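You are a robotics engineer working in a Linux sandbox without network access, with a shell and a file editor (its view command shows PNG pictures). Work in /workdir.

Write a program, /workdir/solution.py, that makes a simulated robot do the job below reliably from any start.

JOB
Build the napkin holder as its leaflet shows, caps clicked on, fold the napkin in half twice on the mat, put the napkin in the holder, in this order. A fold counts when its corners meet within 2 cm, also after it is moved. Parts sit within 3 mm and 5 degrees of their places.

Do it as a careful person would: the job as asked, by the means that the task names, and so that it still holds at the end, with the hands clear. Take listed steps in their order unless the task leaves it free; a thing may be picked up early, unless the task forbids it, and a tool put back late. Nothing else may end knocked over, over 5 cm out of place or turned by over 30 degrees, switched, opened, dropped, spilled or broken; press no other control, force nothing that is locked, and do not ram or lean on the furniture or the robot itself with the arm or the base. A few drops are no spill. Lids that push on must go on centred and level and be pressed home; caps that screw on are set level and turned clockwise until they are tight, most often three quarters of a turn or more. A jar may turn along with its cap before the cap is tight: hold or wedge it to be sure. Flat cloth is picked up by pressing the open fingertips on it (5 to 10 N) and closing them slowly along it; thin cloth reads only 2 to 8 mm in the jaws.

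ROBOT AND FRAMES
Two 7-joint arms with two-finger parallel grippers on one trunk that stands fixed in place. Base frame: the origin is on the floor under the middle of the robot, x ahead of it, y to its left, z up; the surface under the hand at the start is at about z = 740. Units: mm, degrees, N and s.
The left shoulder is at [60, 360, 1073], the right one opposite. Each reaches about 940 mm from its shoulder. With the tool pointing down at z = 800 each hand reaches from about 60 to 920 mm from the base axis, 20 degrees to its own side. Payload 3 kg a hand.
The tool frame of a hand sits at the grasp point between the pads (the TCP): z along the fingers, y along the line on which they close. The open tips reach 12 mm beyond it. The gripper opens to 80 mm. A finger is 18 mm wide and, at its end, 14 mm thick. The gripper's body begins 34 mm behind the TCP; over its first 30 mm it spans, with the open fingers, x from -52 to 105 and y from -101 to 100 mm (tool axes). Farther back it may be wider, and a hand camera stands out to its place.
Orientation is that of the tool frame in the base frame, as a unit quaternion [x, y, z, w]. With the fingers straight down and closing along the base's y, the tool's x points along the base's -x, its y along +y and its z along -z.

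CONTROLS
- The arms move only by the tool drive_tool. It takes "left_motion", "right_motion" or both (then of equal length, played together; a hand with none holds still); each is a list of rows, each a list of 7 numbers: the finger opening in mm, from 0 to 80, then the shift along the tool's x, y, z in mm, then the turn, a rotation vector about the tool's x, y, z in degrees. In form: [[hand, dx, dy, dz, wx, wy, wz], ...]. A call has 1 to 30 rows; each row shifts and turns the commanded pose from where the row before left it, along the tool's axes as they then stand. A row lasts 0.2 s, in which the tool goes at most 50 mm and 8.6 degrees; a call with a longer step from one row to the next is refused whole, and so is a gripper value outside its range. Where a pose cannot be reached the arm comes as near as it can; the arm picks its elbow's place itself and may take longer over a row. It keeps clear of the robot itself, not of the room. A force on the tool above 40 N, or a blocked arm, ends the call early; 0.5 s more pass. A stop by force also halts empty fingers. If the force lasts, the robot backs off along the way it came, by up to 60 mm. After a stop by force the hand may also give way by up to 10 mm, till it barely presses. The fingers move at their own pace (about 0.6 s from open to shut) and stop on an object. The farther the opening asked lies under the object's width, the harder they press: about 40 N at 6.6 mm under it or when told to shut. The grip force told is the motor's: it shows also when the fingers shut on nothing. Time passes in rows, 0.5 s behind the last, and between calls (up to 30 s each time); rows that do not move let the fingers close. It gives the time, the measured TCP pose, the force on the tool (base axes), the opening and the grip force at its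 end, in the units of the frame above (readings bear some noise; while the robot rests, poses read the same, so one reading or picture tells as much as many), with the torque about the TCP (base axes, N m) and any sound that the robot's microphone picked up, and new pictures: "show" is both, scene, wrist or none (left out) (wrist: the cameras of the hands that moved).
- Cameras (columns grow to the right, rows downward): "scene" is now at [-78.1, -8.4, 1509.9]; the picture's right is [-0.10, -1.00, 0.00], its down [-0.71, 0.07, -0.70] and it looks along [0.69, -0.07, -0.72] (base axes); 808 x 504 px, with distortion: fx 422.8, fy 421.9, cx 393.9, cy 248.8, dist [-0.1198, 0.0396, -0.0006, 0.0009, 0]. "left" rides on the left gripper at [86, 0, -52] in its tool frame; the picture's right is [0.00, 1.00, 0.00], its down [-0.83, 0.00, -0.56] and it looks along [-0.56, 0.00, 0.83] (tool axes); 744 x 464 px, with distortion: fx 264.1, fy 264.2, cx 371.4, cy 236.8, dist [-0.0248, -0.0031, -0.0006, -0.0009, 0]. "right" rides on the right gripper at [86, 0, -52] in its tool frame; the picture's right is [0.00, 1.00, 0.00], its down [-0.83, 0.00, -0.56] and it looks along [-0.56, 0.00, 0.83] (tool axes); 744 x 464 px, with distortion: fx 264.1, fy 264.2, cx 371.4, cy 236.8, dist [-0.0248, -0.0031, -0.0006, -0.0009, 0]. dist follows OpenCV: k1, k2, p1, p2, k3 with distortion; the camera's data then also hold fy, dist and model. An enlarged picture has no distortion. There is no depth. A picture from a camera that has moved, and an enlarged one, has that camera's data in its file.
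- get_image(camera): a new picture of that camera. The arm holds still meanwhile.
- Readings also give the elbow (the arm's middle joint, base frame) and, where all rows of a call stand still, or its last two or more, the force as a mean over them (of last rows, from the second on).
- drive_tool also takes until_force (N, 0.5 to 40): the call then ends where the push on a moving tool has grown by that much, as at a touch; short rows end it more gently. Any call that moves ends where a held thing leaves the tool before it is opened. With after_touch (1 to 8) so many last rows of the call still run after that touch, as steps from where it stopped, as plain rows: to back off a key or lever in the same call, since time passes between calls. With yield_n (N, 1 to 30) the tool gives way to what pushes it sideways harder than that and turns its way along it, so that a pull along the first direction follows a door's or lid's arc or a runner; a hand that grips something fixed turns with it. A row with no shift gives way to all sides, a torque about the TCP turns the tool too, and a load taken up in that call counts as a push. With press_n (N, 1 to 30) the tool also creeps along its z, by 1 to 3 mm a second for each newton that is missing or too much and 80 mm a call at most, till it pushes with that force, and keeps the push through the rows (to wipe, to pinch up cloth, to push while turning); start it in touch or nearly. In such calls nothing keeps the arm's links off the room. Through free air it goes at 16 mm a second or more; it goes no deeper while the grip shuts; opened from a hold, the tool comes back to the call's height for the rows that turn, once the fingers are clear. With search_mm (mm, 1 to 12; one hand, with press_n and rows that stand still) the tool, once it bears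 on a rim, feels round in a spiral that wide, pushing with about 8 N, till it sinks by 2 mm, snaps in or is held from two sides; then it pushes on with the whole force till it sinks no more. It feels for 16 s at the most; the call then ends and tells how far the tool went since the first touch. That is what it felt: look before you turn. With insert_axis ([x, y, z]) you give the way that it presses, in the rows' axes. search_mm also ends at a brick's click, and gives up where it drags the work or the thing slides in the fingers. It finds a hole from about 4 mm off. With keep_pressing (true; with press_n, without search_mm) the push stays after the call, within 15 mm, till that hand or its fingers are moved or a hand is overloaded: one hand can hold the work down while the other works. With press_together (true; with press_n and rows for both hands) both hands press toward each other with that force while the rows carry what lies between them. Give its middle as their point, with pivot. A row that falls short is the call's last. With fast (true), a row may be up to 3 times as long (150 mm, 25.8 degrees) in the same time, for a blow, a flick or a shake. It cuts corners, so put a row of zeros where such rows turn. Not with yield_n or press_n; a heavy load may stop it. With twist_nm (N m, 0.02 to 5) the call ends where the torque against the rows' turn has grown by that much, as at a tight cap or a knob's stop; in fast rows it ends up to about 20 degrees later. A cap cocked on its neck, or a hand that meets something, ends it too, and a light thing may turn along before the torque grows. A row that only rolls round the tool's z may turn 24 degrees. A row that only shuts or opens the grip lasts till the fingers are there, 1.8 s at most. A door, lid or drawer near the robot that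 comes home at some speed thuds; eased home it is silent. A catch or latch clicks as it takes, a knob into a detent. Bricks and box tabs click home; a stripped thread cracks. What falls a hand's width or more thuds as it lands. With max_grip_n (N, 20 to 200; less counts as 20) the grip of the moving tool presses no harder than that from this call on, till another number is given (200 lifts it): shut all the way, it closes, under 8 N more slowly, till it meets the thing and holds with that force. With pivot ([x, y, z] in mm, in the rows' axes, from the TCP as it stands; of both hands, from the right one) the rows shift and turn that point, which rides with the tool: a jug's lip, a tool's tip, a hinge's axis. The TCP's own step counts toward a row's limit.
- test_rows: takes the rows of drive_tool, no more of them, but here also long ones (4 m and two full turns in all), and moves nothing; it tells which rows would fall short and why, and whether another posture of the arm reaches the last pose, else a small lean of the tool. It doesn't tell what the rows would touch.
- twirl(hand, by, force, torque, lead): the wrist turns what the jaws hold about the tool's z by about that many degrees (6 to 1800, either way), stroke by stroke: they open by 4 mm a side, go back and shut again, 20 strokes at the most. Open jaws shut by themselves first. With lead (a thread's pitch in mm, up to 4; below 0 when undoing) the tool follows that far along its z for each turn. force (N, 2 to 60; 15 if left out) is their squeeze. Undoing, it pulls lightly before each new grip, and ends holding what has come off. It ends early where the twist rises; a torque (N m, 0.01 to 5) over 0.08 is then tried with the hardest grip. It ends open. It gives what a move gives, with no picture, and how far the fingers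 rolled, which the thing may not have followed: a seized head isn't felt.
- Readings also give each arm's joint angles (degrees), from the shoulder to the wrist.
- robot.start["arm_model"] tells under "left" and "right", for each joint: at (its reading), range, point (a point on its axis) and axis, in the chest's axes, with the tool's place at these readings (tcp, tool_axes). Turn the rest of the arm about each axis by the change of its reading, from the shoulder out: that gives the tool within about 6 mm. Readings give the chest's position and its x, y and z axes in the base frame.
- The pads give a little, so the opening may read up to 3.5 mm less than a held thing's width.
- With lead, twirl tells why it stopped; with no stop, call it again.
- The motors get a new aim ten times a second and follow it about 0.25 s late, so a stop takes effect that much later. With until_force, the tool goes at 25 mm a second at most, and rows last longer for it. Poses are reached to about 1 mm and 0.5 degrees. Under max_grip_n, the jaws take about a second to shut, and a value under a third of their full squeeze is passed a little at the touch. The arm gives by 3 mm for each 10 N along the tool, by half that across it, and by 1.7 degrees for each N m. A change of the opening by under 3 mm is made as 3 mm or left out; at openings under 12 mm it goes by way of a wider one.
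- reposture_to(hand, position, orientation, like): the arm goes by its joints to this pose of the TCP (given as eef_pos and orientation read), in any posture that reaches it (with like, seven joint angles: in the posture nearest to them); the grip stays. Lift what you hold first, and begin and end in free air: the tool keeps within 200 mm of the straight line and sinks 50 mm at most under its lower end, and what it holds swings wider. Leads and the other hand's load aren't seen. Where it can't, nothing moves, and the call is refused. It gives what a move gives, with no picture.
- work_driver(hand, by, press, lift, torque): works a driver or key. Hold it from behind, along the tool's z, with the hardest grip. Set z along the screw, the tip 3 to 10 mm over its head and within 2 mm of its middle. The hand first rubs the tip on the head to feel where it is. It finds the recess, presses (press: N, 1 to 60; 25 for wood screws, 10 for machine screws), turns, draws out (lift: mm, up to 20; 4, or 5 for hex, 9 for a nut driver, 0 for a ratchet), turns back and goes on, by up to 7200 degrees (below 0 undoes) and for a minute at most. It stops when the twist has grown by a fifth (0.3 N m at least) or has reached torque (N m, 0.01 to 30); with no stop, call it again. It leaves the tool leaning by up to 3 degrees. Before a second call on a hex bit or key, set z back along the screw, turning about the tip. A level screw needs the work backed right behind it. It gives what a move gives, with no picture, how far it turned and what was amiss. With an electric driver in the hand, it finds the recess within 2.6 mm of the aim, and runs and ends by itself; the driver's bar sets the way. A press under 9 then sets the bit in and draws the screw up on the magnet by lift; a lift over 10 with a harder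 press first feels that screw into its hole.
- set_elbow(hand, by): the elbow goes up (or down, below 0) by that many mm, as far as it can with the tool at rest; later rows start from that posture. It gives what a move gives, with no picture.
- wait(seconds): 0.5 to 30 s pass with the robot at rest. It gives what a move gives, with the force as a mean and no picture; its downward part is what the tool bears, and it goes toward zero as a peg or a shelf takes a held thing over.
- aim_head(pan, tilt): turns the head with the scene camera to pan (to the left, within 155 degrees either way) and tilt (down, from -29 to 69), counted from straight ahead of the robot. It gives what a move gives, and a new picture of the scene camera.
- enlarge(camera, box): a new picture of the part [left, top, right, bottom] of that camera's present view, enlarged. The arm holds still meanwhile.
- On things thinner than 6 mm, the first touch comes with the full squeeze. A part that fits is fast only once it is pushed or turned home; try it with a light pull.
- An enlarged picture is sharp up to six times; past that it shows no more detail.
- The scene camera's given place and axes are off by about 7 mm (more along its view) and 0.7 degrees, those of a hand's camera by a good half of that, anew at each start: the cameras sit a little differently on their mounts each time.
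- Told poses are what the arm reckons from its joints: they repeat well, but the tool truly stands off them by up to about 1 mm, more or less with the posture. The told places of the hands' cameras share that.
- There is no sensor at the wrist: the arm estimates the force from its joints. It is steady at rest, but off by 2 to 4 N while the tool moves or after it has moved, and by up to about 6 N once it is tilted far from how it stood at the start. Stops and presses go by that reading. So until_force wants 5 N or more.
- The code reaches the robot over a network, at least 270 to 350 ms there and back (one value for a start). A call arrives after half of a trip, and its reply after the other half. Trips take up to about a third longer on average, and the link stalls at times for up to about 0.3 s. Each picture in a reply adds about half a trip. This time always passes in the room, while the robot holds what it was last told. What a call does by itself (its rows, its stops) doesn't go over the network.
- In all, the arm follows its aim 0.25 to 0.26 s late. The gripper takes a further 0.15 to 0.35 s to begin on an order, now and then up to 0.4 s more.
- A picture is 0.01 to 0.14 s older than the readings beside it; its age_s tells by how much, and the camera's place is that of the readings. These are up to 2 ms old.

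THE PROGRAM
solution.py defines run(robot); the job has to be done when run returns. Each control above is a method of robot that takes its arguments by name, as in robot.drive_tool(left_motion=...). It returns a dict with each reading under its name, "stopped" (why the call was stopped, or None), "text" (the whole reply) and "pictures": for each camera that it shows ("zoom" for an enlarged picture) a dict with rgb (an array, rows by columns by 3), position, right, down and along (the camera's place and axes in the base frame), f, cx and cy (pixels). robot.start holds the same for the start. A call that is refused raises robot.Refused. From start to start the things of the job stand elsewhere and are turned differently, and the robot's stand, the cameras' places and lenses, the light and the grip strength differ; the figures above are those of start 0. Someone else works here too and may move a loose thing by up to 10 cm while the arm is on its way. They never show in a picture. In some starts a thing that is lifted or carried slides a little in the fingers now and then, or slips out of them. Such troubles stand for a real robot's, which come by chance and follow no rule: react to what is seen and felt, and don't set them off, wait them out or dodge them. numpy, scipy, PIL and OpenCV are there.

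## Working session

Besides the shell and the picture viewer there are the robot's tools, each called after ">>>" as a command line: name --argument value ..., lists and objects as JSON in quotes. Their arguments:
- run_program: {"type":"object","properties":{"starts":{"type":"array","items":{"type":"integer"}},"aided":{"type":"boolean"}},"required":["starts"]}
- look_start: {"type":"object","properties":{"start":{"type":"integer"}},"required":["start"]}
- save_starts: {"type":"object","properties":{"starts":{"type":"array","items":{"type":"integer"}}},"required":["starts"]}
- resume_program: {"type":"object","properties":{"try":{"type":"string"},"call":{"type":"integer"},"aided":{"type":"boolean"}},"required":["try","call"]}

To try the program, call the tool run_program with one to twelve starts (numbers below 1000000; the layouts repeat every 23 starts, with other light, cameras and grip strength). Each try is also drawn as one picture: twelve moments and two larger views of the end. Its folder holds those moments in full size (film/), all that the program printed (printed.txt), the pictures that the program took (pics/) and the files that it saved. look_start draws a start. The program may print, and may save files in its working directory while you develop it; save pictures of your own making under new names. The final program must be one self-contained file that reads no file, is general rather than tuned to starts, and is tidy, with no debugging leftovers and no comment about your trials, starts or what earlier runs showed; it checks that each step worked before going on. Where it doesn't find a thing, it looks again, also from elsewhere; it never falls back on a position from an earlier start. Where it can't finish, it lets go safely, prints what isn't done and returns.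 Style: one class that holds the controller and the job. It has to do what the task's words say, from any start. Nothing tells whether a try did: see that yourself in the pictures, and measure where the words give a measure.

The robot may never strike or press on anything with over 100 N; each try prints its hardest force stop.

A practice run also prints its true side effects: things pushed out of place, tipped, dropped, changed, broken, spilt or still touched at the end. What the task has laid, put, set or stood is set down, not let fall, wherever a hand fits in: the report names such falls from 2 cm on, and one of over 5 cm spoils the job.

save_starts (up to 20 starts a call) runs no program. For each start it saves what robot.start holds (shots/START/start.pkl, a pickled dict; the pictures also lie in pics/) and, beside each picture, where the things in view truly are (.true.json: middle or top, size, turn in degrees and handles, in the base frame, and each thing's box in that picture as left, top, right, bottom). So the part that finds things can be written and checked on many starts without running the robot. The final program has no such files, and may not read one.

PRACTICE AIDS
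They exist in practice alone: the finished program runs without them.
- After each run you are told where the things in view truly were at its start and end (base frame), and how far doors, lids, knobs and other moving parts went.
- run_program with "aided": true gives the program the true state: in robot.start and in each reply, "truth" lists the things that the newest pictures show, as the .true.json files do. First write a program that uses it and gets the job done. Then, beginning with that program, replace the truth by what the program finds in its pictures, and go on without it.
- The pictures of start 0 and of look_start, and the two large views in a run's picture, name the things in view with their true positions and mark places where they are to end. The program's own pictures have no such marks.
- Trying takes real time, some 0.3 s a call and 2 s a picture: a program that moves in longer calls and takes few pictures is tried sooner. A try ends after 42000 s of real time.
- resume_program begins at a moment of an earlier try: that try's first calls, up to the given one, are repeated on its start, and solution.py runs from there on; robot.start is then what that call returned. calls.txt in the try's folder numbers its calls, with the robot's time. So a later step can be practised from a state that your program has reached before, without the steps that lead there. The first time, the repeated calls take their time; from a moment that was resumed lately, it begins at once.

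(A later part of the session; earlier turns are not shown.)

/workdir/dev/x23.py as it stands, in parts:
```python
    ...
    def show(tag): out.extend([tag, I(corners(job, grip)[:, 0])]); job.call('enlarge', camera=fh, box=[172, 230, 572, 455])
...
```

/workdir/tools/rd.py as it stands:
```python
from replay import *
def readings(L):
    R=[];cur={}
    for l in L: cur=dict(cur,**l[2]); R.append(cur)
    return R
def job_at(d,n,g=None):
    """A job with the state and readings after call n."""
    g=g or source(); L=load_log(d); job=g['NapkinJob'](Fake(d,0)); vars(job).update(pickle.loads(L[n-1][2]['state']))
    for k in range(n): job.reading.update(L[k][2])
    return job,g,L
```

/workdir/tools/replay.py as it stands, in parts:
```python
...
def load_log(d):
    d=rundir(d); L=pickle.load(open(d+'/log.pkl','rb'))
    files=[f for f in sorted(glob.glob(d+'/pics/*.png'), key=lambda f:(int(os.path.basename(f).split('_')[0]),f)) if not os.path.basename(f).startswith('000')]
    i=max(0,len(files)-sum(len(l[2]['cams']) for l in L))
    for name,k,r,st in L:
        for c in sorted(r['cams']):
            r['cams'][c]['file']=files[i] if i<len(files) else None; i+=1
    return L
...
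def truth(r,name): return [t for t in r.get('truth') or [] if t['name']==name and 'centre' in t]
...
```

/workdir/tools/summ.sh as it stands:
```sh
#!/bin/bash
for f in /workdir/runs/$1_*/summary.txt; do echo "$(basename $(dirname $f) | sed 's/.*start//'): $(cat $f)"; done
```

>>> run_program --starts '[207,208,209,210,211,212,215,217,220,222,227,229]' --aided true

```text
start 207: the program ran to its end; ended at 748 s after 337 calls; force stops 0; side effects: none; picture: runs/201_start207/film.png
truly, at the start (base frame, mm): holder middle [559.0, -224.0, 768.0], turned -90.0 degrees; snowflake panel middle [542.0, -397.0, 764.0], turned -5.0 degrees; lettered panel middle [539.0, -433.0, 764.0], turned -5.0 degrees; snowflake panel middle [536.0, -469.0, 764.0], turned -5.0 degrees; lettered panel middle [533.0, -505.0, 764.0], turned -5.0 degrees; snow cap middle [799.0, -342.0, 750.0], turned -120.0 degrees; snow cap middle [808.0, -161.0, 750.0], turned -72.0 degrees; snow cap middle [744.0, -293.0, 750.0], turned -70.0 degrees; snow cap middle [723.0, -125.0, 750.0], turned 54.0 degrees; napkin middle [725.0, 181.0, 741.0], its own corners [[540.0, 328.0, 741.0], [576.0, -4.0, 741.0], [910.0, 40.0, 741.0], [874.0, 356.0, 741.0]], 98% lying open; mat top [710.0, 110.0, 740.0], turned 90.0 degrees; holder top [559.0, -224.0, 748.0], turned 90.0 degrees; panel rest middle [538.0, -451.0, 748.0], turned -95.0 degrees
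truly, at the end (base frame, mm): holder middle [554.0, -232.0, 768.0], turned -91.0 degrees; snowflake panel middle [551.0, -342.0, 768.0], turned -1.0 degrees; lettered panel middle [443.0, -230.0, 768.0], turned 89.0 degrees; snowflake panel middle [557.0, -122.0, 768.0], turned -1.0 degrees; lettered panel middle [664.0, -235.0, 768.0], turned 89.0 degrees; snow cap middle [447.0, -120.0, 798.0], turned -89.0 degrees; snow cap middle [441.0, -340.0, 798.0], turned 39.0 degrees; snow cap middle [667.0, -125.0, 799.0], turned -50.0 degrees; snow cap middle [661.0, -345.0, 798.0], turned 34.0 degrees; napkin middle [600.0, 70.0, 743.0], its own corners [[527.0, 144.0, 741.0], [513.0, 151.0, 742.0], [513.0, 150.0, 741.0], [518.0, 137.0, 741.0]], 26% lying open; mat top [710.0, 110.0, 740.0], turned 90.0 degrees; holder top [554.0, -232.0, 748.0], turned 89.0 degrees; star ornament pack middle [550.0, 610.0, 778.0], turned -90.0 degrees; panel rest middle [538.0, -449.0, 748.0], turned -95.0 degrees; snowflake ornament pack middle [650.0, 610.0, 778.0], turned -84.0 degrees; napkin holder leaflet middle [944.0, -315.0, 873.0], turned -90.0 degrees
the napkin's edge isn't where it was
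the napkin's edge isn't where it was
the napkin's edge isn't where it was
the napkin's edge isn't where it was
a step failed again and again
Not done: 1 napkin to lay in the holder.
calls 337 time 748

start 208: the program ran to its end; ended at 1048 s after 465 calls; force stops 0; side effects: none; picture: runs/201_start208/film.png
truly, at the start (base frame, mm): holder middle [623.0, 6.0, 768.0], turned -85.0 degrees; snowflake panel middle [591.0, -191.0, 764.0], turned -7.0 degrees; lettered panel middle [587.0, -227.0, 764.0], turned -7.0 degrees; snowflake panel middle [582.0, -263.0, 764.0], turned -7.0 degrees; lettered panel middle [578.0, -298.0, 764.0], turned -7.0 degrees; snow cap middle [791.0, -140.0, 750.0], turned -171.0 degrees; snow cap middle [801.0, 12.0, 750.0], turned -178.0 degrees; snow cap middle [788.0, -35.0, 750.0], turned -100.0 degrees; snow cap middle [792.0, -245.0, 750.0], turned 100.0 degrees; napkin middle [692.0, 366.0, 741.0], its own corners [[490.0, 489.0, 741.0], [566.0, 165.0, 741.0], [892.0, 248.0, 741.0], [818.0, 559.0, 741.0]], 98% lying open; mat top [710.0, 360.0, 740.0], turned 90.0 degrees; holder top [623.0, 6.0, 748.0], turned 95.0 degrees; panel rest middle [585.0, -245.0, 748.0], turned -97.0 degrees; long snowflake arm middle [585.0, -372.0, 746.0], turned -3.0 degrees; long snowflake arm middle [585.0, -438.0, 746.0], turned 1.0 degrees; long snowflake arm middle [735.0, -372.0, 746.0], turned 3.0 degrees
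truly, at the end (base frame, mm): holder middle [620.0, -3.0, 768.0], turned -85.0 degrees; snowflake panel middle [610.0, 107.0, 768.0], turned 5.0 degrees; lettered panel middle [730.0, 6.0, 768.0], turned 95.0 degrees; snowflake panel middle [629.0, -112.0, 768.0], turned 5.0 degrees; lettered panel middle [509.0, -11.0, 768.0], turned 95.0 degrees; snow cap middle [519.0, -121.0, 798.0], turned -141.0 degrees; snow cap middle [501.0, 98.0, 799.0], turned -149.0 degrees; snow cap middle [739.0, -104.0, 799.0], turned -90.0 degrees; snow cap middle [720.0, 116.0, 798.0], turned 131.0 degrees; napkin middle [633.0, 0.0, 750.0], its own corners [[708.0, 85.0, 751.0], [704.0, 87.0, 749.0], [703.0, 88.0, 749.0], [704.0, 81.0, 750.0]], 26% lying open; mat top [710.0, 360.0, 740.0], turned 90.0 degrees; holder top [620.0, -3.0, 748.0], turned 95.0 degrees; napkin holder leaflet middle [948.0, -42.0, 873.0], turned -89.0 degrees; star ornament pack middle [550.0, 860.0, 778.0], turned -90.0 degrees; panel rest middle [585.0, -243.0, 748.0], turned -96.0 degrees; snowflake ornament pack middle [650.0, 860.0, 778.0], turned -84.0 degrees
the napkin's lower layer doesn't rise
the napkin's lower layer doesn't rise
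Done.
calls 465 time 1048

start 209: the program ran to its end; ended at 929 s after 407 calls; force stops 0; side effects: none; picture: runs/201_start209/film.png
truly, at the start (base frame, mm): holder middle [652.0, -169.0, 768.0], turned -93.0 degrees; snowflake panel middle [558.0, -382.0, 764.0], turned 32.0 degrees; lettered panel middle [577.0, -412.0, 764.0], turned 32.0 degrees; snowflake panel middle [596.0, -442.0, 764.0], turned 32.0 degrees; lettered panel middle [616.0, -473.0, 764.0], turned 32.0 degrees; snow cap middle [818.0, -60.0, 750.0], turned 67.0 degrees; snow cap middle [816.0, -185.0, 750.0], turned -79.0 degrees; snow cap middle [755.0, -360.0, 750.0], turned 159.0 degrees; snow cap middle [797.0, -477.0, 750.0], turned 21.0 degrees; napkin middle [695.0, 201.0, 741.0], its own corners [[529.0, 369.0, 741.0], [525.0, 36.0, 741.0], [861.0, 38.0, 741.0], [864.0, 357.0, 741.0]], 98% lying open; mat top [710.0, 160.0, 740.0], turned 90.0 degrees; holder top [652.0, -169.0, 748.0], turned 87.0 degrees; panel rest middle [587.0, -427.0, 748.0], turned -58.0 degrees; long snowflake arm middle [585.0, -572.0, 746.0], turned -3.0 degrees; long snowflake arm middle [585.0, -638.0, 746.0], turned 1.0 degrees; long snowflake arm middle [735.0, -572.0, 746.0], turned 3.0 degrees
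truly, at the end (base frame, mm): holder middle [647.0, -179.0, 768.0], turned -92.0 degrees; snowflake panel middle [644.0, -289.0, 768.0], turned -2.0 degrees; lettered panel middle [537.0, -175.0, 768.0], turned 88.0 degrees; snowflake panel middle [651.0, -69.0, 768.0], turned -2.0 degrees; lettered panel middle [758.0, -182.0, 768.0], turned 88.0 degrees; snow cap middle [534.0, -286.0, 798.0], turned 47.0 degrees; snow cap middle [754.0, -292.0, 798.0], turned -68.0 degrees; snow cap middle [760.0, -72.0, 799.0], turned 48.0 degrees; snow cap middle [541.0, -66.0, 799.0], turned 61.0 degrees; napkin middle [660.0, -180.0, 751.0], its own corners [[681.0, -103.0, 761.0], [738.0, -100.0, 749.0], [746.0, -101.0, 749.0], [745.0, -113.0, 750.0]], 26% lying open; mat top [710.0, 160.0, 740.0], turned 90.0 degrees; holder top [647.0, -179.0, 748.0], turned 88.0 degrees; star ornament pack middle [550.0, 660.0, 778.0], turned -90.0 degrees; napkin holder leaflet middle [944.0, -265.0, 873.0], turned -90.0 degrees; snowflake ornament pack middle [650.0, 660.0, 778.0], turned -84.0 degrees; panel rest middle [586.0, -426.0, 748.0], turned -58.0 degrees
Done.
calls 407 time 928

start 210: the program ran to its end; ended at 1078 s after 471 calls; force stops 0; side effects: none; picture: runs/201_start210/film.png
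truly, at the start (base frame, mm): holder middle [586.0, 24.0, 768.0], turned -92.0 degrees; snowflake panel middle [652.0, -188.0, 764.0], turned -30.0 degrees; lettered panel middle [634.0, -219.0, 764.0], turned -30.0 degrees; snowflake panel middle [616.0, -250.0, 764.0], turned -30.0 degrees; lettered panel middle [598.0, -282.0, 764.0], turned -30.0 degrees; snow cap middle [815.0, 125.0, 750.0], turned 83.0 degrees; snow cap middle [769.0, 58.0, 750.0], turned -125.0 degrees; snow cap middle [773.0, -55.0, 750.0], turned 3.0 degrees; snow cap middle [790.0, -113.0, 750.0], turned 80.0 degrees; napkin middle [710.0, 361.0, 741.0], its own corners [[525.0, 508.0, 741.0], [560.0, 177.0, 741.0], [894.0, 219.0, 741.0], [859.0, 536.0, 741.0]], 98% lying open; mat top [710.0, 360.0, 740.0], turned 90.0 degrees; holder top [586.0, 24.0, 748.0], turned 88.0 degrees; panel rest middle [625.0, -235.0, 748.0], turned -120.0 degrees; long snowflake arm middle [585.0, -372.0, 746.0], turned -3.0 degrees; long snowflake arm middle [735.0, -372.0, 746.0], turned 3.0 degrees; napkin holder leaflet middle [944.0, -65.0, 873.0], turned -90.0 degrees
truly, at the end (base frame, mm): holder middle [578.0, 21.0, 768.0], turned -91.0 degrees; snowflake panel middle [581.0, 131.0, 768.0], turned -1.0 degrees; lettered panel middle [689.0, 18.0, 768.0], turned 89.0 degrees; snowflake panel middle [577.0, -89.0, 768.0], turned -1.0 degrees; lettered panel middle [469.0, 23.0, 768.0], turned 89.0 degrees; snow cap middle [470.0, 133.0, 798.0], turned -128.0 degrees; snow cap middle [690.0, 129.0, 798.0], turned 25.0 degrees; snow cap middle [687.0, -91.0, 799.0], turned -146.0 degrees; snow cap middle [466.0, -87.0, 799.0], turned 82.0 degrees; napkin middle [592.0, 22.0, 750.0], its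 own corners [[674.0, 101.0, 751.0], [672.0, 101.0, 749.0], [671.0, 101.0, 749.0], [670.0, 98.0, 750.0]], 25% lying open; mat top [710.0, 360.0, 740.0], turned 90.0 degrees; holder top [578.0, 21.0, 748.0], turned 89.0 degrees; star ornament pack middle [550.0, 860.0, 778.0], turned -90.0 degrees; panel rest middle [626.0, -234.0, 748.0], turned -120.0 degrees; napkin holder leaflet middle [944.0, -65.0, 873.0], turned -90.0 degrees; snowflake ornament pack middle [650.0, 860.0, 778.0], turned -84.0 degrees
the napkin's lower layer doesn't rise
Done.
calls 471 time 1078

start 211: the program ran to its end; ended at 1185 s after 558 calls; force stops 0; side effects: none; picture: runs/201_start211/film.png
truly, at the start (base frame, mm): holder middle [528.0, -69.0, 768.0], turned -97.0 degrees; snowflake panel middle [598.0, -237.0, 764.0], turned -1.0 degrees; lettered panel middle [597.0, -273.0, 764.0], turned -1.0 degrees; snowflake panel middle [596.0, -309.0, 764.0], turned -1.0 degrees; lettered panel middle [596.0, -345.0, 764.0], turned -1.0 degrees; snow cap middle [792.0, 11.0, 750.0], turned 35.0 degrees; snow cap middle [770.0, -330.0, 750.0], turned -46.0 degrees; snow cap middle [730.0, 7.0, 750.0], turned 44.0 degrees; snow cap middle [717.0, -163.0, 750.0], turned -54.0 degrees; napkin middle [737.0, 258.0, 741.0], its own corners [[557.0, 412.0, 741.0], [582.0, 79.0, 741.0], [917.0, 112.0, 741.0], [892.0, 429.0, 741.0]], 97% lying open; mat top [710.0, 260.0, 740.0], turned 90.0 degrees; holder top [528.0, -69.0, 748.0], turned 83.0 degrees; panel rest middle [597.0, -291.0, 748.0], turned -91.0 degrees; long snowflake arm middle [585.0, -472.0, 746.0], turned -3.0 degrees; napkin holder leaflet middle [944.0, -165.0, 873.0], turned -90.0 degrees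; long snowflake arm middle [735.0, -472.0, 746.0], turned 3.0 degrees
truly, at the end (base frame, mm): holder middle [521.0, -78.0, 768.0], turned -97.0 degrees; snowflake panel middle [534.0, 31.0, 768.0], turned -7.0 degrees; lettered panel middle [630.0, -92.0, 768.0], turned 83.0 degrees; snowflake panel middle [507.0, -188.0, 768.0], turned -7.0 degrees; lettered panel middle [411.0, -65.0, 768.0], turned 83.0 degrees; snow cap middle [643.0, 18.0, 798.0], turned 36.0 degrees; snow cap middle [425.0, 44.0, 798.0], turned 3.0 degrees; snow cap middle [398.0, -174.0, 798.0], turned 125.0 degrees; snow cap middle [617.0, -201.0, 798.0], turned -53.0 degrees; napkin middle [532.0, -77.0, 750.0], its own corners [[622.0, -7.0, 752.0], [618.0, -4.0, 749.0], [619.0, -4.0, 750.0], [618.0, -8.0, 751.0]], 26% lying open; mat top [710.0, 260.0, 740.0], turned 90.0 degrees; holder top [521.0, -78.0, 748.0], turned 83.0 degrees; star ornament pack middle [550.0, 760.0, 778.0], turned -90.0 degrees; panel rest middle [596.0, -290.0, 748.0], turned -93.0 degrees; snowflake ornament pack middle [650.0, 760.0, 778.0], turned -84.0 degrees; penguin ornament pack middle [750.0, 760.0, 778.0], turned -87.0 degrees
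Done.
calls 558 time 1185

start 212: the program ran to its end; ended at 986 s after 453 calls; force stops 0; side effects: none; picture: runs/201_start212/film.png
truly, at the start (base frame, mm): holder middle [647.0, -97.0, 768.0], turned -84.0 degrees; snowflake panel middle [649.0, -290.0, 764.0], turned -9.0 degrees; lettered panel middle [643.0, -326.0, 764.0], turned -9.0 degrees; snowflake panel middle [638.0, -361.0, 764.0], turned -9.0 degrees; lettered panel middle [632.0, -397.0, 764.0], turned -9.0 degrees; snow cap middle [814.0, -24.0, 750.0], turned -109.0 degrees; snow cap middle [816.0, 42.0, 750.0], turned -106.0 degrees; snow cap middle [813.0, -125.0, 750.0], turned -93.0 degrees; snow cap middle [798.0, -356.0, 750.0], turned 149.0 degrees; napkin middle [652.0, 278.0, 741.0], its own corners [[496.0, 456.0, 741.0], [472.0, 123.0, 741.0], [808.0, 105.0, 741.0], [831.0, 424.0, 741.0]], 98% lying open; mat top [710.0, 260.0, 740.0], turned 90.0 degrees; holder top [647.0, -97.0, 748.0], turned 96.0 degrees; panel rest middle [640.0, -344.0, 748.0], turned -99.0 degrees; long snowflake arm middle [585.0, -472.0, 746.0], turned -3.0 degrees; long snowflake arm middle [735.0, -472.0, 746.0], turned 3.0 degrees; napkin holder leaflet middle [944.0, -165.0, 873.0], turned -90.0 degrees
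truly, at the end (base frame, mm): holder middle [641.0, -104.0, 768.0], turned -85.0 degrees; snowflake panel middle [630.0, 5.0, 768.0], turned 5.0 degrees; lettered panel middle [751.0, -94.0, 768.0], turned 95.0 degrees; snowflake panel middle [651.0, -213.0, 768.0], turned 5.0 degrees; lettered panel middle [531.0, -114.0, 768.0], turned 95.0 degrees; snow cap middle [521.0, -5.0, 798.0], turned -78.0 degrees; snow cap middle [541.0, -224.0, 799.0], turned -145.0 degrees; snow cap middle [740.0, 15.0, 798.0], turned -74.0 degrees; snow cap middle [761.0, -204.0, 798.0], turned 161.0 degrees; napkin middle [655.0, -101.0, 752.0], its own corners [[664.0, -22.0, 757.0], [719.0, -7.0, 749.0], [727.0, -10.0, 750.0], [683.0, -25.0, 777.0]], 26% lying open; mat top [710.0, 260.0, 740.0], turned 90.0 degrees; holder top [641.0, -104.0, 748.0], turned 95.0 degrees; star ornament pack middle [550.0, 760.0, 778.0], turned -90.0 degrees; napkin holder leaflet middle [944.0, -165.0, 873.0], turned -90.0 degrees; panel rest middle [640.0, -345.0, 748.0], turned -100.0 degrees; snowflake ornament pack middle [650.0, 760.0, 778.0], turned -84.0 degrees
the napkin's lower layer doesn't rise
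the napkin's edge isn't where it was
Done.
calls 453 time 986

start 215: the program ran to its end; ended at 982 s after 445 calls; force stops 0; side effects: none; picture: runs/201_start215/film.png
truly, at the start (base frame, mm): holder middle [596.0, -195.0, 768.0], turned -90.0 degrees; snowflake panel middle [600.0, -393.0, 764.0], turned -19.0 degrees; lettered panel middle [588.0, -427.0, 764.0], turned -19.0 degrees; snowflake panel middle [576.0, -461.0, 764.0], turned -19.0 degrees; lettered panel middle [564.0, -495.0, 764.0], turned -19.0 degrees; snow cap middle [749.0, -299.0, 750.0], turned 10.0 degrees; snow cap middle [773.0, -105.0, 750.0], turned -121.0 degrees; snow cap middle [774.0, -236.0, 750.0], turned 73.0 degrees; snow cap middle [799.0, -289.0, 750.0], turned -128.0 degrees; napkin middle [737.0, 172.0, 741.0], its own corners [[557.0, 326.0, 741.0], [581.0, -7.0, 741.0], [916.0, 24.0, 741.0], [893.0, 342.0, 741.0]], 98% lying open; mat top [710.0, 160.0, 740.0], turned 90.0 degrees; holder top [596.0, -195.0, 748.0], turned 90.0 degrees; panel rest middle [582.0, -444.0, 748.0], turned -109.0 degrees; long snowflake arm middle [585.0, -572.0, 746.0], turned -3.0 degrees; long snowflake arm middle [585.0, -638.0, 746.0], turned 1.0 degrees
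truly, at the end (base frame, mm): holder middle [591.0, -204.0, 768.0], turned -90.0 degrees; snowflake panel middle [590.0, -94.0, 768.0], turned 0.0 degrees; lettered panel middle [701.0, -204.0, 768.0], turned 90.0 degrees; snowflake panel middle [590.0, -314.0, 768.0], turned 0.0 degrees; lettered panel middle [480.0, -204.0, 768.0], turned 90.0 degrees; snow cap middle [700.0, -314.0, 798.0], turned 10.0 degrees; snow cap middle [480.0, -314.0, 798.0], turned -132.0 degrees; snow cap middle [701.0, -94.0, 798.0], turned 83.0 degrees; snow cap middle [481.0, -94.0, 798.0], turned -88.0 degrees; napkin middle [604.0, -205.0, 750.0], its own corners [[686.0, -125.0, 752.0], [682.0, -124.0, 749.0], [682.0, -125.0, 750.0], [682.0, -128.0, 751.0]], 25% lying open; mat top [710.0, 160.0, 740.0], turned 90.0 degrees; holder top [591.0, -204.0, 748.0], turned 90.0 degrees; star ornament pack middle [550.0, 660.0, 778.0], turned -90.0 degrees; panel rest middle [582.0, -444.0, 748.0], turned -109.0 degrees; snowflake ornament pack middle [650.0, 660.0, 778.0], turned -84.0 degrees; napkin holder leaflet middle [944.0, -265.0, 873.0], turned -90.0 degrees
the napkin's lower layer doesn't rise
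Done.
calls 445 time 981

start 217: the program ran to its end; ended at 1042 s after 455 calls; force stops 0; side effects: none; picture: runs/201_start217/film.png
truly, at the start (base frame, mm): holder middle [558.0, -74.0, 768.0], turned -87.0 degrees; snowflake panel middle [550.0, -252.0, 764.0], turned 3.0 degrees; lettered panel middle [552.0, -288.0, 764.0], turned 3.0 degrees; snowflake panel middle [554.0, -324.0, 764.0], turned 3.0 degrees; lettered panel middle [556.0, -360.0, 764.0], turned 3.0 degrees; snow cap middle [742.0, 35.0, 750.0], turned -73.0 degrees; snow cap middle [716.0, -7.0, 750.0], turned 178.0 degrees; snow cap middle [741.0, -176.0, 750.0], turned -119.0 degrees; snow cap middle [799.0, -136.0, 750.0], turned -112.0 degrees; napkin middle [735.0, 314.0, 741.0], its own corners [[553.0, 465.0, 741.0], [582.0, 132.0, 741.0], [917.0, 169.0, 741.0], [888.0, 487.0, 741.0]], 98% lying open; mat top [710.0, 260.0, 740.0], turned 90.0 degrees; holder top [558.0, -74.0, 748.0], turned 93.0 degrees; panel rest middle [553.0, -306.0, 748.0], turned -87.0 degrees; long snowflake arm middle [585.0, -472.0, 746.0], turned -3.0 degrees; long snowflake arm middle [735.0, -472.0, 746.0], turned 3.0 degrees; long snowflake arm middle [585.0, -538.0, 746.0], turned 1.0 degrees
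truly, at the end (base frame, mm): holder middle [552.0, -82.0, 768.0], turned -87.0 degrees; snowflake panel middle [547.0, 27.0, 768.0], turned 3.0 degrees; lettered panel middle [443.0, -88.0, 768.0], turned 93.0 degrees; snowflake panel middle [558.0, -192.0, 768.0], turned 3.0 degrees; lettered panel middle [663.0, -77.0, 768.0], turned 93.0 degrees; snow cap middle [657.0, 33.0, 798.0], turned 27.0 degrees; snow cap middle [437.0, 22.0, 798.0], turned -151.0 degrees; snow cap middle [448.0, -198.0, 798.0], turned -80.0 degrees; snow cap middle [668.0, -187.0, 798.0], turned -87.0 degrees; napkin middle [567.0, -81.0, 750.0], its own corners [[645.0, 3.0, 754.0], [637.0, 5.0, 749.0], [641.0, 5.0, 749.0], [642.0, -1.0, 751.0]], 26% lying open; mat top [710.0, 260.0, 740.0], turned 90.0 degrees; holder top [552.0, -82.0, 748.0], turned 93.0 degrees; star ornament pack middle [550.0, 760.0, 778.0], turned -90.0 degrees; panel rest middle [553.0, -302.0, 748.0], turned -87.0 degrees; snowflake ornament pack middle [650.0, 760.0, 778.0], turned -84.0 degrees; napkin holder leaflet middle [944.0, -165.0, 873.0], turned -90.0 degrees
a move was stopped: stopped in row 5 (right hand): the held thing left the tool; the commanded pose is now the measured one
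the napkin's lower layer doesn't rise
Done.
calls 455 time 1042

start 220: the program ran to its end; ended at 965 s after 427 calls; force stops 0; side effects: none; picture: runs/201_start220/film.png
truly, at the start (base frame, mm): holder middle [584.0, -102.0, 768.0], turned 94.0 degrees; snowflake panel middle [618.0, -285.0, 764.0], turned -1.0 degrees; lettered panel middle [617.0, -321.0, 764.0], turned -1.0 degrees; snowflake panel middle [617.0, -357.0, 764.0], turned -1.0 degrees; lettered panel middle [616.0, -393.0, 764.0], turned -1.0 degrees; snow cap middle [786.0, -245.0, 750.0], turned 57.0 degrees; snow cap middle [756.0, -46.0, 750.0], turned -103.0 degrees; snow cap middle [773.0, -317.0, 750.0], turned -164.0 degrees; snow cap middle [794.0, -91.0, 750.0], turned -114.0 degrees; napkin middle [742.0, 318.0, 741.0], its own corners [[548.0, 453.0, 741.0], [605.0, 124.0, 741.0], [935.0, 189.0, 741.0], [879.0, 503.0, 741.0]], 98% lying open; mat top [710.0, 260.0, 740.0], turned 90.0 degrees; holder top [584.0, -102.0, 748.0], turned -86.0 degrees; panel rest middle [617.0, -339.0, 748.0], turned -91.0 degrees; long snowflake arm middle [585.0, -472.0, 746.0], turned -3.0 degrees; long snowflake arm middle [735.0, -472.0, 746.0], turned 3.0 degrees; long snowflake arm middle [585.0, -538.0, 746.0], turned 1.0 degrees
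truly, at the end (base frame, mm): holder middle [579.0, -109.0, 768.0], turned 94.0 degrees; snowflake panel middle [572.0, 1.0, 768.0], turned 4.0 degrees; lettered panel middle [689.0, -101.0, 768.0], turned 94.0 degrees; snowflake panel middle [587.0, -219.0, 768.0], turned 4.0 degrees; lettered panel middle [470.0, -116.0, 768.0], turned 94.0 degrees; snow cap middle [462.0, -7.0, 798.0], turned 88.0 degrees; snow cap middle [681.0, 9.0, 798.0], turned -71.0 degrees; snow cap middle [477.0, -226.0, 798.0], turned -144.0 degrees; snow cap middle [697.0, -211.0, 798.0], turned 96.0 degrees; napkin middle [590.0, -107.0, 751.0], its own corners [[602.0, -25.0, 755.0], [658.0, -18.0, 749.0], [665.0, -21.0, 750.0], [666.0, -24.0, 752.0]], 26% lying open; mat top [710.0, 260.0, 740.0], turned 90.0 degrees; holder top [579.0, -109.0, 748.0], turned -86.0 degrees; star ornament pack middle [550.0, 760.0, 778.0], turned -90.0 degrees; panel rest middle [617.0, -334.0, 748.0], turned -91.0 degrees; snowflake ornament pack middle [650.0, 760.0, 778.0], turned -84.0 degrees; napkin holder leaflet middle [944.0, -165.0, 873.0], turned -90.0 degrees
Done.
calls 427 time 964

start 222: the program ran to its end; ended at 1066 s after 458 calls; force stops 0; side effects: none; picture: runs/201_start222/film.png
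truly, at the start (base frame, mm): holder middle [563.0, 23.0, 768.0], turned -88.0 degrees; snowflake panel middle [621.0, -145.0, 764.0], turned 1.0 degrees; lettered panel middle [622.0, -181.0, 764.0], turned 1.0 degrees; snowflake panel middle [622.0, -217.0, 764.0], turned 1.0 degrees; lettered panel middle [623.0, -253.0, 764.0], turned 1.0 degrees; snow cap middle [749.0, 15.0, 750.0], turned -96.0 degrees; snow cap middle [811.0, 28.0, 750.0], turned -123.0 degrees; snow cap middle [764.0, -142.0, 750.0], turned -39.0 degrees; snow cap middle [761.0, -87.0, 750.0], turned -137.0 degrees; napkin middle [671.0, 390.0, 741.0], its own corners [[451.0, 476.0, 741.0], [582.0, 170.0, 741.0], [889.0, 309.0, 741.0], [762.0, 601.0, 741.0]], 98% lying open; mat top [710.0, 360.0, 740.0], turned 90.0 degrees; holder top [563.0, 23.0, 748.0], turned 92.0 degrees; panel rest middle [622.0, -199.0, 748.0], turned -89.0 degrees; long snowflake arm middle [585.0, -372.0, 746.0], turned -3.0 degrees; long snowflake arm middle [735.0, -372.0, 746.0], turned 3.0 degrees; long snowflake arm middle [585.0, -438.0, 746.0], turned 1.0 degrees
truly, at the end (base frame, mm): holder middle [558.0, 14.0, 768.0], turned -87.0 degrees; snowflake panel middle [553.0, 124.0, 768.0], turned 3.0 degrees; lettered panel middle [669.0, 19.0, 768.0], turned 93.0 degrees; snowflake panel middle [564.0, -96.0, 768.0], turned 3.0 degrees; lettered panel middle [449.0, 8.0, 768.0], turned 93.0 degrees; snow cap middle [674.0, -91.0, 799.0], turned -76.0 degrees; snow cap middle [663.0, 128.0, 799.0], turned -124.0 degrees; snow cap middle [444.0, 118.0, 799.0], turned -9.0 degrees; snow cap middle [454.0, -101.0, 798.0], turned -134.0 degrees; napkin middle [570.0, 18.0, 750.0], its own corners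 [[648.0, 103.0, 751.0], [643.0, 103.0, 749.0], [643.0, 104.0, 750.0], [643.0, 100.0, 751.0]], 26% lying open; mat top [710.0, 360.0, 740.0], turned 90.0 degrees; holder top [558.0, 14.0, 748.0], turned 93.0 degrees; panel rest middle [622.0, -197.0, 748.0], turned -89.0 degrees; star ornament pack middle [550.0, 860.0, 778.0], turned -90.0 degrees; snowflake ornament pack middle [650.0, 860.0, 778.0], turned -84.0 degrees; napkin holder leaflet middle [945.0, -56.0, 873.0], turned -89.0 degrees
the napkin's lower layer doesn't rise
Done.
calls 458 time 1066

start 227: the program ran to its end; ended at 1115 s after 495 calls; force stops 0; side effects: none; picture: runs/201_start227/film.png
truly, at the start (base frame, mm): holder middle [583.0, -13.0, 768.0], turned -89.0 degrees; snowflake panel middle [632.0, -189.0, 764.0], turned -1.0 degrees; lettered panel middle [632.0, -225.0, 764.0], turned -1.0 degrees; snowflake panel middle [631.0, -261.0, 764.0], turned -1.0 degrees; lettered panel middle [631.0, -297.0, 764.0], turned -1.0 degrees; snow cap middle [798.0, -160.0, 750.0], turned -34.0 degrees; snow cap middle [748.0, 88.0, 750.0], turned -34.0 degrees; snow cap middle [804.0, -2.0, 750.0], turned -66.0 degrees; snow cap middle [756.0, -130.0, 750.0], turned -89.0 degrees; napkin middle [740.0, 377.0, 741.0], its own corners [[532.0, 490.0, 741.0], [624.0, 170.0, 741.0], [946.0, 269.0, 741.0], [857.0, 575.0, 741.0]], 98% lying open; mat top [710.0, 360.0, 740.0], turned 90.0 degrees; holder top [583.0, -13.0, 748.0], turned 91.0 degrees; panel rest middle [632.0, -243.0, 748.0], turned -91.0 degrees; long snowflake arm middle [585.0, -372.0, 746.0], turned -3.0 degrees; long snowflake arm middle [585.0, -438.0, 746.0], turned 1.0 degrees; long snowflake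 arm middle [735.0, -372.0, 746.0], turned 3.0 degrees
truly, at the end (base frame, mm): holder middle [580.0, -19.0, 768.0], turned -89.0 degrees; snowflake panel middle [578.0, 92.0, 768.0], turned 1.0 degrees; lettered panel middle [691.0, -16.0, 768.0], turned 91.0 degrees; snowflake panel middle [583.0, -129.0, 768.0], turned 1.0 degrees; lettered panel middle [470.0, -22.0, 768.0], turned 91.0 degrees; snow cap middle [693.0, -126.0, 799.0], turned -34.0 degrees; snow cap middle [688.0, 94.0, 798.0], turned -74.0 degrees; snow cap middle [473.0, -131.0, 798.0], turned 134.0 degrees; snow cap middle [468.0, 89.0, 799.0], turned -50.0 degrees; napkin middle [593.0, -19.0, 750.0], its own corners [[675.0, 61.0, 751.0], [671.0, 64.0, 749.0], [671.0, 63.0, 750.0], [670.0, 58.0, 751.0]], 26% lying open; mat top [710.0, 360.0, 740.0], turned 90.0 degrees; holder top [580.0, -19.0, 748.0], turned 91.0 degrees; panel rest middle [632.0, -241.0, 748.0], turned -91.0 degrees; star ornament pack middle [550.0, 860.0, 778.0], turned -90.0 degrees; napkin holder leaflet middle [944.0, -65.0, 873.0], turned -90.0 degrees; snowflake ornament pack middle [650.0, 860.0, 778.0], turned -84.0 degrees
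the napkin's lower layer doesn't rise
the napkin's lower layer doesn't rise
the napkin's lower layer doesn't rise
Done.
calls 495 time 1115

start 229: the program ran to its end; ended at 245 s after 136 calls; force stops 0; side effects: none; picture: runs/201_start229/film.png
truly, at the start (base frame, mm): holder middle [552.0, 14.0, 768.0], turned -90.0 degrees; snowflake panel middle [624.0, -185.0, 764.0], turned 7.0 degrees; lettered panel middle [628.0, -221.0, 764.0], turned 7.0 degrees; snowflake panel middle [632.0, -257.0, 764.0], turned 7.0 degrees; lettered panel middle [637.0, -292.0, 764.0], turned 7.0 degrees; snow cap middle [754.0, 8.0, 750.0], turned -136.0 degrees; snow cap middle [736.0, -58.0, 750.0], turned 61.0 degrees; snow cap middle [788.0, -141.0, 750.0], turned -112.0 degrees; snow cap middle [807.0, -232.0, 750.0], turned 27.0 degrees; napkin middle [719.0, 405.0, 741.0], its own corners [[491.0, 471.0, 741.0], [652.0, 180.0, 741.0], [943.0, 346.0, 741.0], [791.0, 623.0, 741.0]], 98% lying open; mat top [710.0, 360.0, 740.0], turned 90.0 degrees; holder top [552.0, 14.0, 748.0], turned 90.0 degrees; panel rest middle [630.0, -239.0, 748.0], turned -83.0 degrees; long snowflake arm middle [585.0, -372.0, 746.0], turned -3.0 degrees; long snowflake arm middle [585.0, -438.0, 746.0], turned 1.0 degrees; long snowflake arm middle [735.0, -372.0, 746.0], turned 3.0 degrees
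truly, at the end (base frame, mm): holder middle [552.0, 14.0, 768.0], turned -90.0 degrees; snowflake panel middle [624.0, -185.0, 764.0], turned 7.0 degrees; lettered panel middle [628.0, -221.0, 764.0], turned 7.0 degrees; snowflake panel middle [632.0, -254.0, 764.0], turned 7.0 degrees; lettered panel middle [609.0, -268.0, 774.0], turned 7.0 degrees; snow cap middle [754.0, 8.0, 750.0], turned -136.0 degrees; snow cap middle [736.0, -58.0, 750.0], turned 61.0 degrees; snow cap middle [788.0, -141.0, 750.0], turned -112.0 degrees; snow cap middle [807.0, -232.0, 750.0], turned 27.0 degrees; napkin middle [719.0, 405.0, 741.0], its own corners [[491.0, 471.0, 741.0], [652.0, 180.0, 741.0], [943.0, 346.0, 741.0], [791.0, 623.0, 741.0]], 98% lying open; mat top [710.0, 360.0, 740.0], turned 90.0 degrees; holder top [552.0, 14.0, 748.0], turned 90.0 degrees; star ornament pack middle [550.0, 860.0, 778.0], turned -90.0 degrees; panel rest middle [630.0, -238.0, 748.0], turned -83.0 degrees; snowflake ornament pack middle [650.0, 860.0, 778.0], turned -84.0 degrees; napkin holder leaflet middle [943.0, -39.0, 873.0], turned -90.0 degrees
a move was stopped: stopped in row 5 (right hand): the held thing left the tool; the commanded pose is now the measured one
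the blue panel isn't where it was
the blue panel isn't where it was
the blue panel isn't where it was
the blue panel isn't where it was
the blue panel isn't where it was
the blue panel isn't where it was
the blue panel isn't where it was
the blue panel isn't where it was
the blue panel isn't where it was
the blue panel isn't where it was
the blue panel isn't where it was
a step failed again and again
Not done: 4 panel(s) to slot in, 4 cap(s) to click on, 2 fold(s) to make, 1 napkin to lay in the holder.
calls 136 time 244
```

```bash
cd /workdir && tools/summ.sh 201 | sed 's/^\([0-9]*\):.*BUILT/\1:/' | cut -c1-700
```

```text
207:@187 drag pinch@212 2.4,10/2.4,12 LAID[-1,y-29] z19 e337 top11 x[151,152,149,148] | see(0.95 174x332x166x337) drag arch83 pinch@249 4.4,11/2.0,1 H[166,167,170,166] LAID[-1,y0] z19 e15 top26 x[140,154,154,148] | see(0.98 174x182x165x178) None !napkin's edge isn't where it was#285 None !napkin's edge isn't where it was#299 None !napkin's edge isn't where it was#315 None !napkin's edge isn't where it was#329 !a step failed again and again#330
208:@194 drag pinch@218 2.2,14/2.3,5 LAID[-1,y-10] z19 e338 top10 x[151,149,147,147] | see(0.96 170x330x171x336) drag arch0 !napkin's lower layer doesn't rise#262 arch1 !napkin's lower layer doesn't rise#282 arch45 pinch@296 4.3,12/2.3,41 H[165,166,169,166] LAID[1,y-20] z19 e11 top16 x[154,143,150,149] | see(1.00 164x168x164x169) 9 7 take@325 4.5,13/2.5,39 H[166,170,170,166] 
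   way1 z16 hang[175,179,179,175] H[165,169,169,165] T5/19 H[165,170,169,166] S6/20 H[165,169,168,165] H5/20 H[166,170,169,165] F5/19 H[166,170,168,166] M64/36 H[164,170,169,165] T5/20 H[165,169,168,165] S5/19 H[165,170,169,165] H6/19 H[165,169,168,164] F65/36 H[164,169,168,164] M65/35 H[163,169,168,164] T6/19 H[166,170,169,165] S6/20 H[164,168,168,164] H6/20 H[164,168,168,164] F66/35 H[164,169,168,164] M66/36 H[163,168,168,164] LAID[1,y4] z19 e7 top22 x[154,150,149,150] |
209:@177 pinch@192 2.5,5/2.5,4 LAID[-1,y-20] z19 e337 top12 x[153,150,147,149] | see(0.99 174x325x166x338) drag arch59 pinch@228 4.7,9/2.2,3 H[166,166,168,165] LAID[-1,y0] z19 e17 top26 x[142,154,154,148] | see(0.96 178x182x163x177) -10 -13 -9 take@263 4.7,9/2.8,3 H[157,156,165,159] 
   way1 z16 hang[165,163,172,167] H[167,159,165,166] S8/26 H[158,161,164,159] H7/19 H[161,161,168,166] F14/18 H[162,161,169,167] M19/18 H[163,162,170,168] T22/18 H[138,166,172,170] S42/25 H[159,160,168,166] H18/20 H[159,161,164,162] F10/17 H[159,160,168,166] M66/33 H[160,162,170,168] T66/30 H[160,164,138,138] S34/21 H[158,162,167,166] H65/31 H[157,161,163,163] F66/31 H[158,163,169,167] M66/31 H[161,163,171,168] T66/31 H[156,160,166,164] LAID[1,y-1] z19 e66 top40 x[89,146,154,154] |
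210:@214 drag pinch@243 2.1,27/2.1,28 LAID[-1,y-10] z19 e337 top13 x[152,149,146,147] | see(0.96 171x332x173x336) drag arch0 !napkin's lower layer doesn't rise#286 arch68 pinch@300 5.1,9/4.4,7 H[164,166,168,166] LAID[1,y-10] z19 e13 top16 x[155,143,150,151] | see(0.99 164x171x166x168) 6 6 take@330 4.8,11/4.1,9 H[165,169,171,168] 
   way1 z16 hang[174,178,180,177] H[166,171,172,170] H5/20 H[166,170,171,169] F6/19 H[166,170,170,167] M64/35 H[164,170,169,165] T64/35 H[166,170,170,167] S5/20 H[164,169,170,167] H5/20 H[166,170,170,166] F65/34 H[164,169,169,166] M65/35 H[164,169,168,165] T64/36 H[166,169,169,166] S5/20 H[164,169,168,165] H5/20 H[165,169,168,166] F65/34 H[164,169,168,165] M65/34 H[164,169,168,165] T6/20 H[166,170,169,167] S6/21 H[164,169,168,165] LAID[1,y0] z19 e5 top22 x[153,151,150,149] |
211:@323 drag pinch@350 2.2,36/2.2,36 LAID[-1,y-29] z19 e338 top12 x[151,153,148,146] | see(1.00 174x330x167x337) drag arch58 pinch@388 4.0,16/4.0,12 H[165,165,169,166] LAID[1,y-20] z19 e23 top19 x[156,133,144,148] | see(1.00 163x169x167x170) 7 take@417 4.3,17/2.5,34 H[166,166,168,164] 
   way1 z16 hang[173,174,176,172] H[166,167,169,165] F9/19 H[166,167,169,165] M8/20 H[165,167,168,164] T5/20 H[166,168,168,165] S7/21 H[165,168,168,164] H6/20 H[165,167,167,164] F5/19 H[165,168,168,164] M5/20 H[165,168,168,164] T5/20 H[166,168,168,165] S6/20 H[165,168,168,165] H5/20 H[166,168,169,165] F4/19 H[165,167,167,164] M5/20 H[166,168,168,164] T4/20 H[165,167,167,165] S7/20 H[166,168,168,165] H5/20 H[165,167,168,164] LAID[1,y-7] z19 e5 top21 x[152,148,149,148] |
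212:@195 pinch@210 2.2,13/2.3,10 LAID[-1,y-20] z19 e338 top9 x[151,152,151,146] | see(1.00 171x326x167x335) drag arch0 !napkin's lower layer doesn't rise#252 arch51 pinch@265 4.3,13/2.2,7 H[167,166,169,167] LAID[-1,y0] z19 e15 top24 x[142,155,154,151] | see(0.97 178x182x161x176) None !napkin's edge isn't where it was#302 -13 -7 -10 take@309 4.3,14/2.2,4 H[166,162,168,163] 
   way1 z16 hang[175,171,177,172] H[168,163,169,164] M10/22 H[168,167,174,171] T8/23 H[131,166,136,136] S14/23 H[166,165,172,169] H13/24 H[166,164,172,170] F64/34 H[166,162,173,168] M66/33 H[164,161,172,168] T66/32 H[137,165,173,170] S35/25 H[165,160,173,170] H66/31 H[164,159,172,170] F64/36 H[164,162,172,170] M66/33 H[166,162,173,170] T16/24 H[168,164,173,171] S22/24 H[164,161,172,168] H15/23 H[166,161,173,171] F64/37 H[163,162,172,169] LAID[1,y5] z19 e64 top37 x[89,145,153,108] |
215:@193 drag pinch@221 2.2,16/2.2,16 LAID[-1,y-20] z19 e338 top12 x[150,152,148,146] | see(0.93 173x329x168x335) drag arch0 !napkin's lower layer doesn't rise#262 arch51 pinch@276 4.4,12/4.0,9 H[167,165,168,166] LAID[-1,y0] z19 e9 top17 x[146,154,150,146] | see(1.00 175x169x175x167) -9 -10 take@305 4.2,12/3.6,13 H[162,158,166,161] 
   way1 z16 hang[172,167,175,170] H[163,157,166,161] H10/18 H[166,165,171,164] F6/18 H[166,165,170,164] M64/34 H[164,164,170,164] T64/34 H[168,170,171,167] S4/19 H[165,166,171,165] H5/19 H[165,164,170,164] F63/34 H[166,167,171,166] M6/20 H[165,165,170,164] T5/19 H[168,170,170,166] S5/20 H[165,165,170,164] H4/19 H[165,165,170,165] F63/34 H[165,166,170,165] M64/34 H[163,164,169,163] T5/19 H[170,171,171,168] S7/20 H[165,166,170,165] LAID[1,y0] z19 e5 top22 x[154,150,150,150] |
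217:@203 drag pinch@229 3.5,2/2.3,6 LAID[-1,y-29] z19 e338 top11 x[149,152,149,144] | see(0.98 171x331x168x337) drag arch0 !napkin's lower layer doesn't rise#273 arch44 pinch@286 4.9,8/4.1,5 H[167,166,169,166] LAID[-1,y0] z19 e9 top16 x[144,154,150,146] | see(1.00 177x167x177x169) -11 -11 take@315 4.9,10/4.1,6 H[167,163,168,165] 
   way1 z16 hang[176,172,177,174] H[169,164,170,167] M63/34 H[167,169,172,169] T64/33 H[135,167,138,137] S15/19 H[166,168,171,168] H5/19 H[168,170,173,170] F62/35 H[166,168,171,168] M64/35 H[166,169,172,169] T64/35 H[134,167,137,136] S18/19 H[166,168,171,168] H7/19 H[166,168,171,169] F62/35 H[166,168,172,169] M63/35 H[165,169,172,170] T63/35 H[134,167,137,136] S22/20 H[166,167,171,169] H63/35 H[166,168,172,169] F62/36 H[163,167,170,168] LAID[1,y2] z19 e9 top23 x[155,147,151,152] |
220:@196 drag pinch@222 2.0,33/2.0,34 LAID[-1,y-20] z19 e337 top11 x[152,151,146,147] | see(0.99 174x331x166x336) drag arch66 pinch@256 4.5,10/4.5,8 H[166,164,168,166] LAID[-1,y-20] z19 e10 top16 x[146,157,155,151] | see(1.00 177x169x174x168) -11 -13 take@285 4.2,14/4.2,9 H[169,165,169,165] 
   way1 z16 hang[177,173,177,173] H[170,165,170,165] H9/18 H[169,170,174,171] F6/18 H[168,169,172,170] M8/19 H[170,171,174,172] T6/19 H[135,167,137,136] S14/19 H[170,170,174,172] H8/19 H[169,170,173,171] F7/18 H[169,170,174,172] M36/19 H[169,168,173,171] T7/19 H[137,168,138,137] S15/20 H[168,168,173,171] H11/19 H[170,170,174,172] F64/35 H[166,168,172,170] M39/19 H[168,167,173,171] T65/36 H[138,168,171,139] S31/26 H[168,165,171,170] LAID[1,y3] z19 e64 top44 x[88,144,151,152] |
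222:@203 drag pinch@232 2.1,28/2.1,27 LAID[-1,y-10] z19 e337 top11 x[152,150,146,148] | see(0.99 173x330x166x336) drag arch0 !napkin's lower layer doesn't rise#273 arch55 pinch@287 4.4,13/4.0,10 H[167,166,170,167] LAID[1,y-20] z19 e12 top16 x[155,143,149,150] | see(1.00 164x169x165x169) 6 5 take@317 4.5,13/4.0,10 H[166,169,170,168] 
   way1 z16 hang[175,178,180,177] H[167,169,170,168] M6/20 H[166,168,169,167] T7/21 H[166,168,170,168] S7/21 H[166,168,170,166] H6/21 H[166,169,170,167] F5/19 H[166,169,169,166] M6/21 H[166,168,168,164] T5/21 H[166,168,169,166] S5/20 H[166,168,169,165] H5/20 H[165,168,168,165] F64/34 H[165,169,169,166] M5/21 H[165,168,168,165] T5/21 H[165,167,167,165] S6/20 H[166,168,169,166] H5/20 H[166,169,169,166] F64/35 H[164,168,168,165] LAID[1,y2] z19 e5 top21 x[153,148,148,148] |
227:@196 drag pinch@226 1.8,43/2.1,43 LAID[-1,y-10] z19 e338 top12 x[151,151,146,147] | see(0.98 175x333x166x335) drag arch0 !napkin's lower layer doesn't rise#268 arch5 !napkin's lower layer doesn't rise#288 arch0 !napkin's lower layer doesn't rise#309 arch55 pinch@323 4.4,14/3.6,10 H[165,164,168,166] LAID[1,y-20] z19 e13 top16 x[156,143,151,152] | see(0.99 165x173x167x167) take@353 4.7,14/3.4,18 H[166,170,171,167] 
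   way1 z16 hang[172,177,178,174] H[166,170,171,168] M5/19 H[165,169,170,167] T5/20 H[165,169,170,167] S6/19 H[165,169,170,167] H5/19 H[165,169,170,167] F6/18 H[165,169,170,167] M5/19 H[164,170,170,166] T6/19 H[165,169,170,168] S6/19 H[165,169,170,167] H5/19 H[165,169,170,166] F5/18 H[165,169,170,167] M64/36 H[164,169,169,167] T64/36 H[165,169,170,167] S5/20 H[165,170,171,167] H6/19 H[165,169,170,167] F65/36 H[164,168,169,166] LAID[1,y1] z19 e6 top21 x[156,152,152,151] |
229: !row 5 (right hand): held thing lef#27 !blue panel isn't where it was#45 !blue panel isn't where it was#54 !blue panel isn't where it was#63 !blue panel isn't where it was#70 !blue panel isn't where it was#79 !blue panel isn't where it was#86 !blue panel isn't where it was#95 !blue panel isn't where it was#104 !blue panel isn't where it was#111 !blue panel isn't where it was#118 !blue panel isn't where it was#127 !a step failed again and again#128
```

```bash
cd /workdir/tools && sed -n '/^#2[2-9] /,/^#46 /p' ../runs/201_start229/spy.txt | cut -c1-190 | head -48; python - <<'E'
from rd import *
d='/workdir/runs/201_start229'; L=load_log(d)
ns=[n+1 for n,l in enumerate(L) if l[2]['cams'] and 22<n<46]; print(ns)
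print([ (t['centre'],t['tilt'],t.get('turn')) for t in truth(L[ns[-1]-1][2],'lettered panel')])
show(d,[ns[2],ns[-1]],2,1.0)
E
```

```text
#22 fit_panel>pick camera=right
#22    track locate sup 1.00 step [-0.    0.26 -0.06 -0.    0.    0.  ]
#23 fit_panel>pick  r [616.8, -294.6, 822.0] w17.8 F[-1, 0, 1]
#24 fit_panel>pick until_force=9 r [617.4, -294.4, 776.7] w17.8 F[0, 1, 2]
#25 take>set_grip  r [617.5, -294.7, 776.7] w6.0 F[0, 0, 2]
#26 pick>rise  r [617.6, -294.5, 849.8] w6.0 F[-1, 0, 0]
#27 line_up>travel  r [585.6, -242.7, 900.1] w0.0 F[1, -1, -1] STOP stopped in row 5 (right hand): the held thing left the tool; the commanded pose is now the measured one
#27    TROUBLE a move was stopped: stopped in row 5 (right hand): the held thing left the tool; the commanded pose is now the measured one
#28 views>travel  r [532.4, 14.7, 929.7] w0.0 F[1, 0, 2]
#29 measure_holder>views camera=right
#29    track track_holder sup 0.94 step [-0.02  0.09 -0.7   0.03  0.05 -0.01]
#30 views>travel  r [616.4, -239.5, 910.8] w0.0 F[0, -1, 0]
#31 panels_in_rack>views camera=right
#32 views>travel  r [589.2, -238.8, 1000.3] w0.0 F[0, 0, -1]
#33 panels_in_rack>views camera=right
#34 views>travel  r [589.2, -109.1, 999.5] w0.0 F[0, 0, -2]
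#35 panels_in_rack>views camera=right
#36 views>travel  r [590.2, -369.3, 999.0] w0.0 F[1, 1, -1]
#37 panels_in_rack>views camera=right
#38 park>travel  r [481.2, -700.7, 1021.1] w0.0 F[1, 0, 1]
#39 park>swing_elbow hand=right position=[481.2, -700.7, 1021.1] orientation=[0.0, 1.0, 0.001, 0.0] like=[-49.46868184085927, 35.0, 15.0, 123.6, -9.0, 54.3, -32.96868184085926]
#40 panels_in_rack>overviews pan=0 tilt=47
#41 panels_in_rack>overviews camera=scene
#42 views>travel  r [601.6, -248.6, 909.6] w0.0 F[0, -2, 1]
#43 panels_in_rack>views camera=right
#44 pick>travel  r [588.2, -260.4, 834.9] w18.0 F[0, 0, 0]
#45 fit_panel>pick camera=right
#45    track locate sup 0.64 step [ 0.52  0.88 -0.01 -0.    0.   -0.06]
#45    TROUBLE the blue panel isn't where it was
#46 free_hands>rise  r [587.6, -260.4, 900.2] w18.0 F[0, -1, -1]
[29, 31, 33, 35, 37, 40, 41, 43, 45]
[([628.0, -221.0, 764.0], 0, None), ([609.0, -268.0, 774.0], 33, None)]
```

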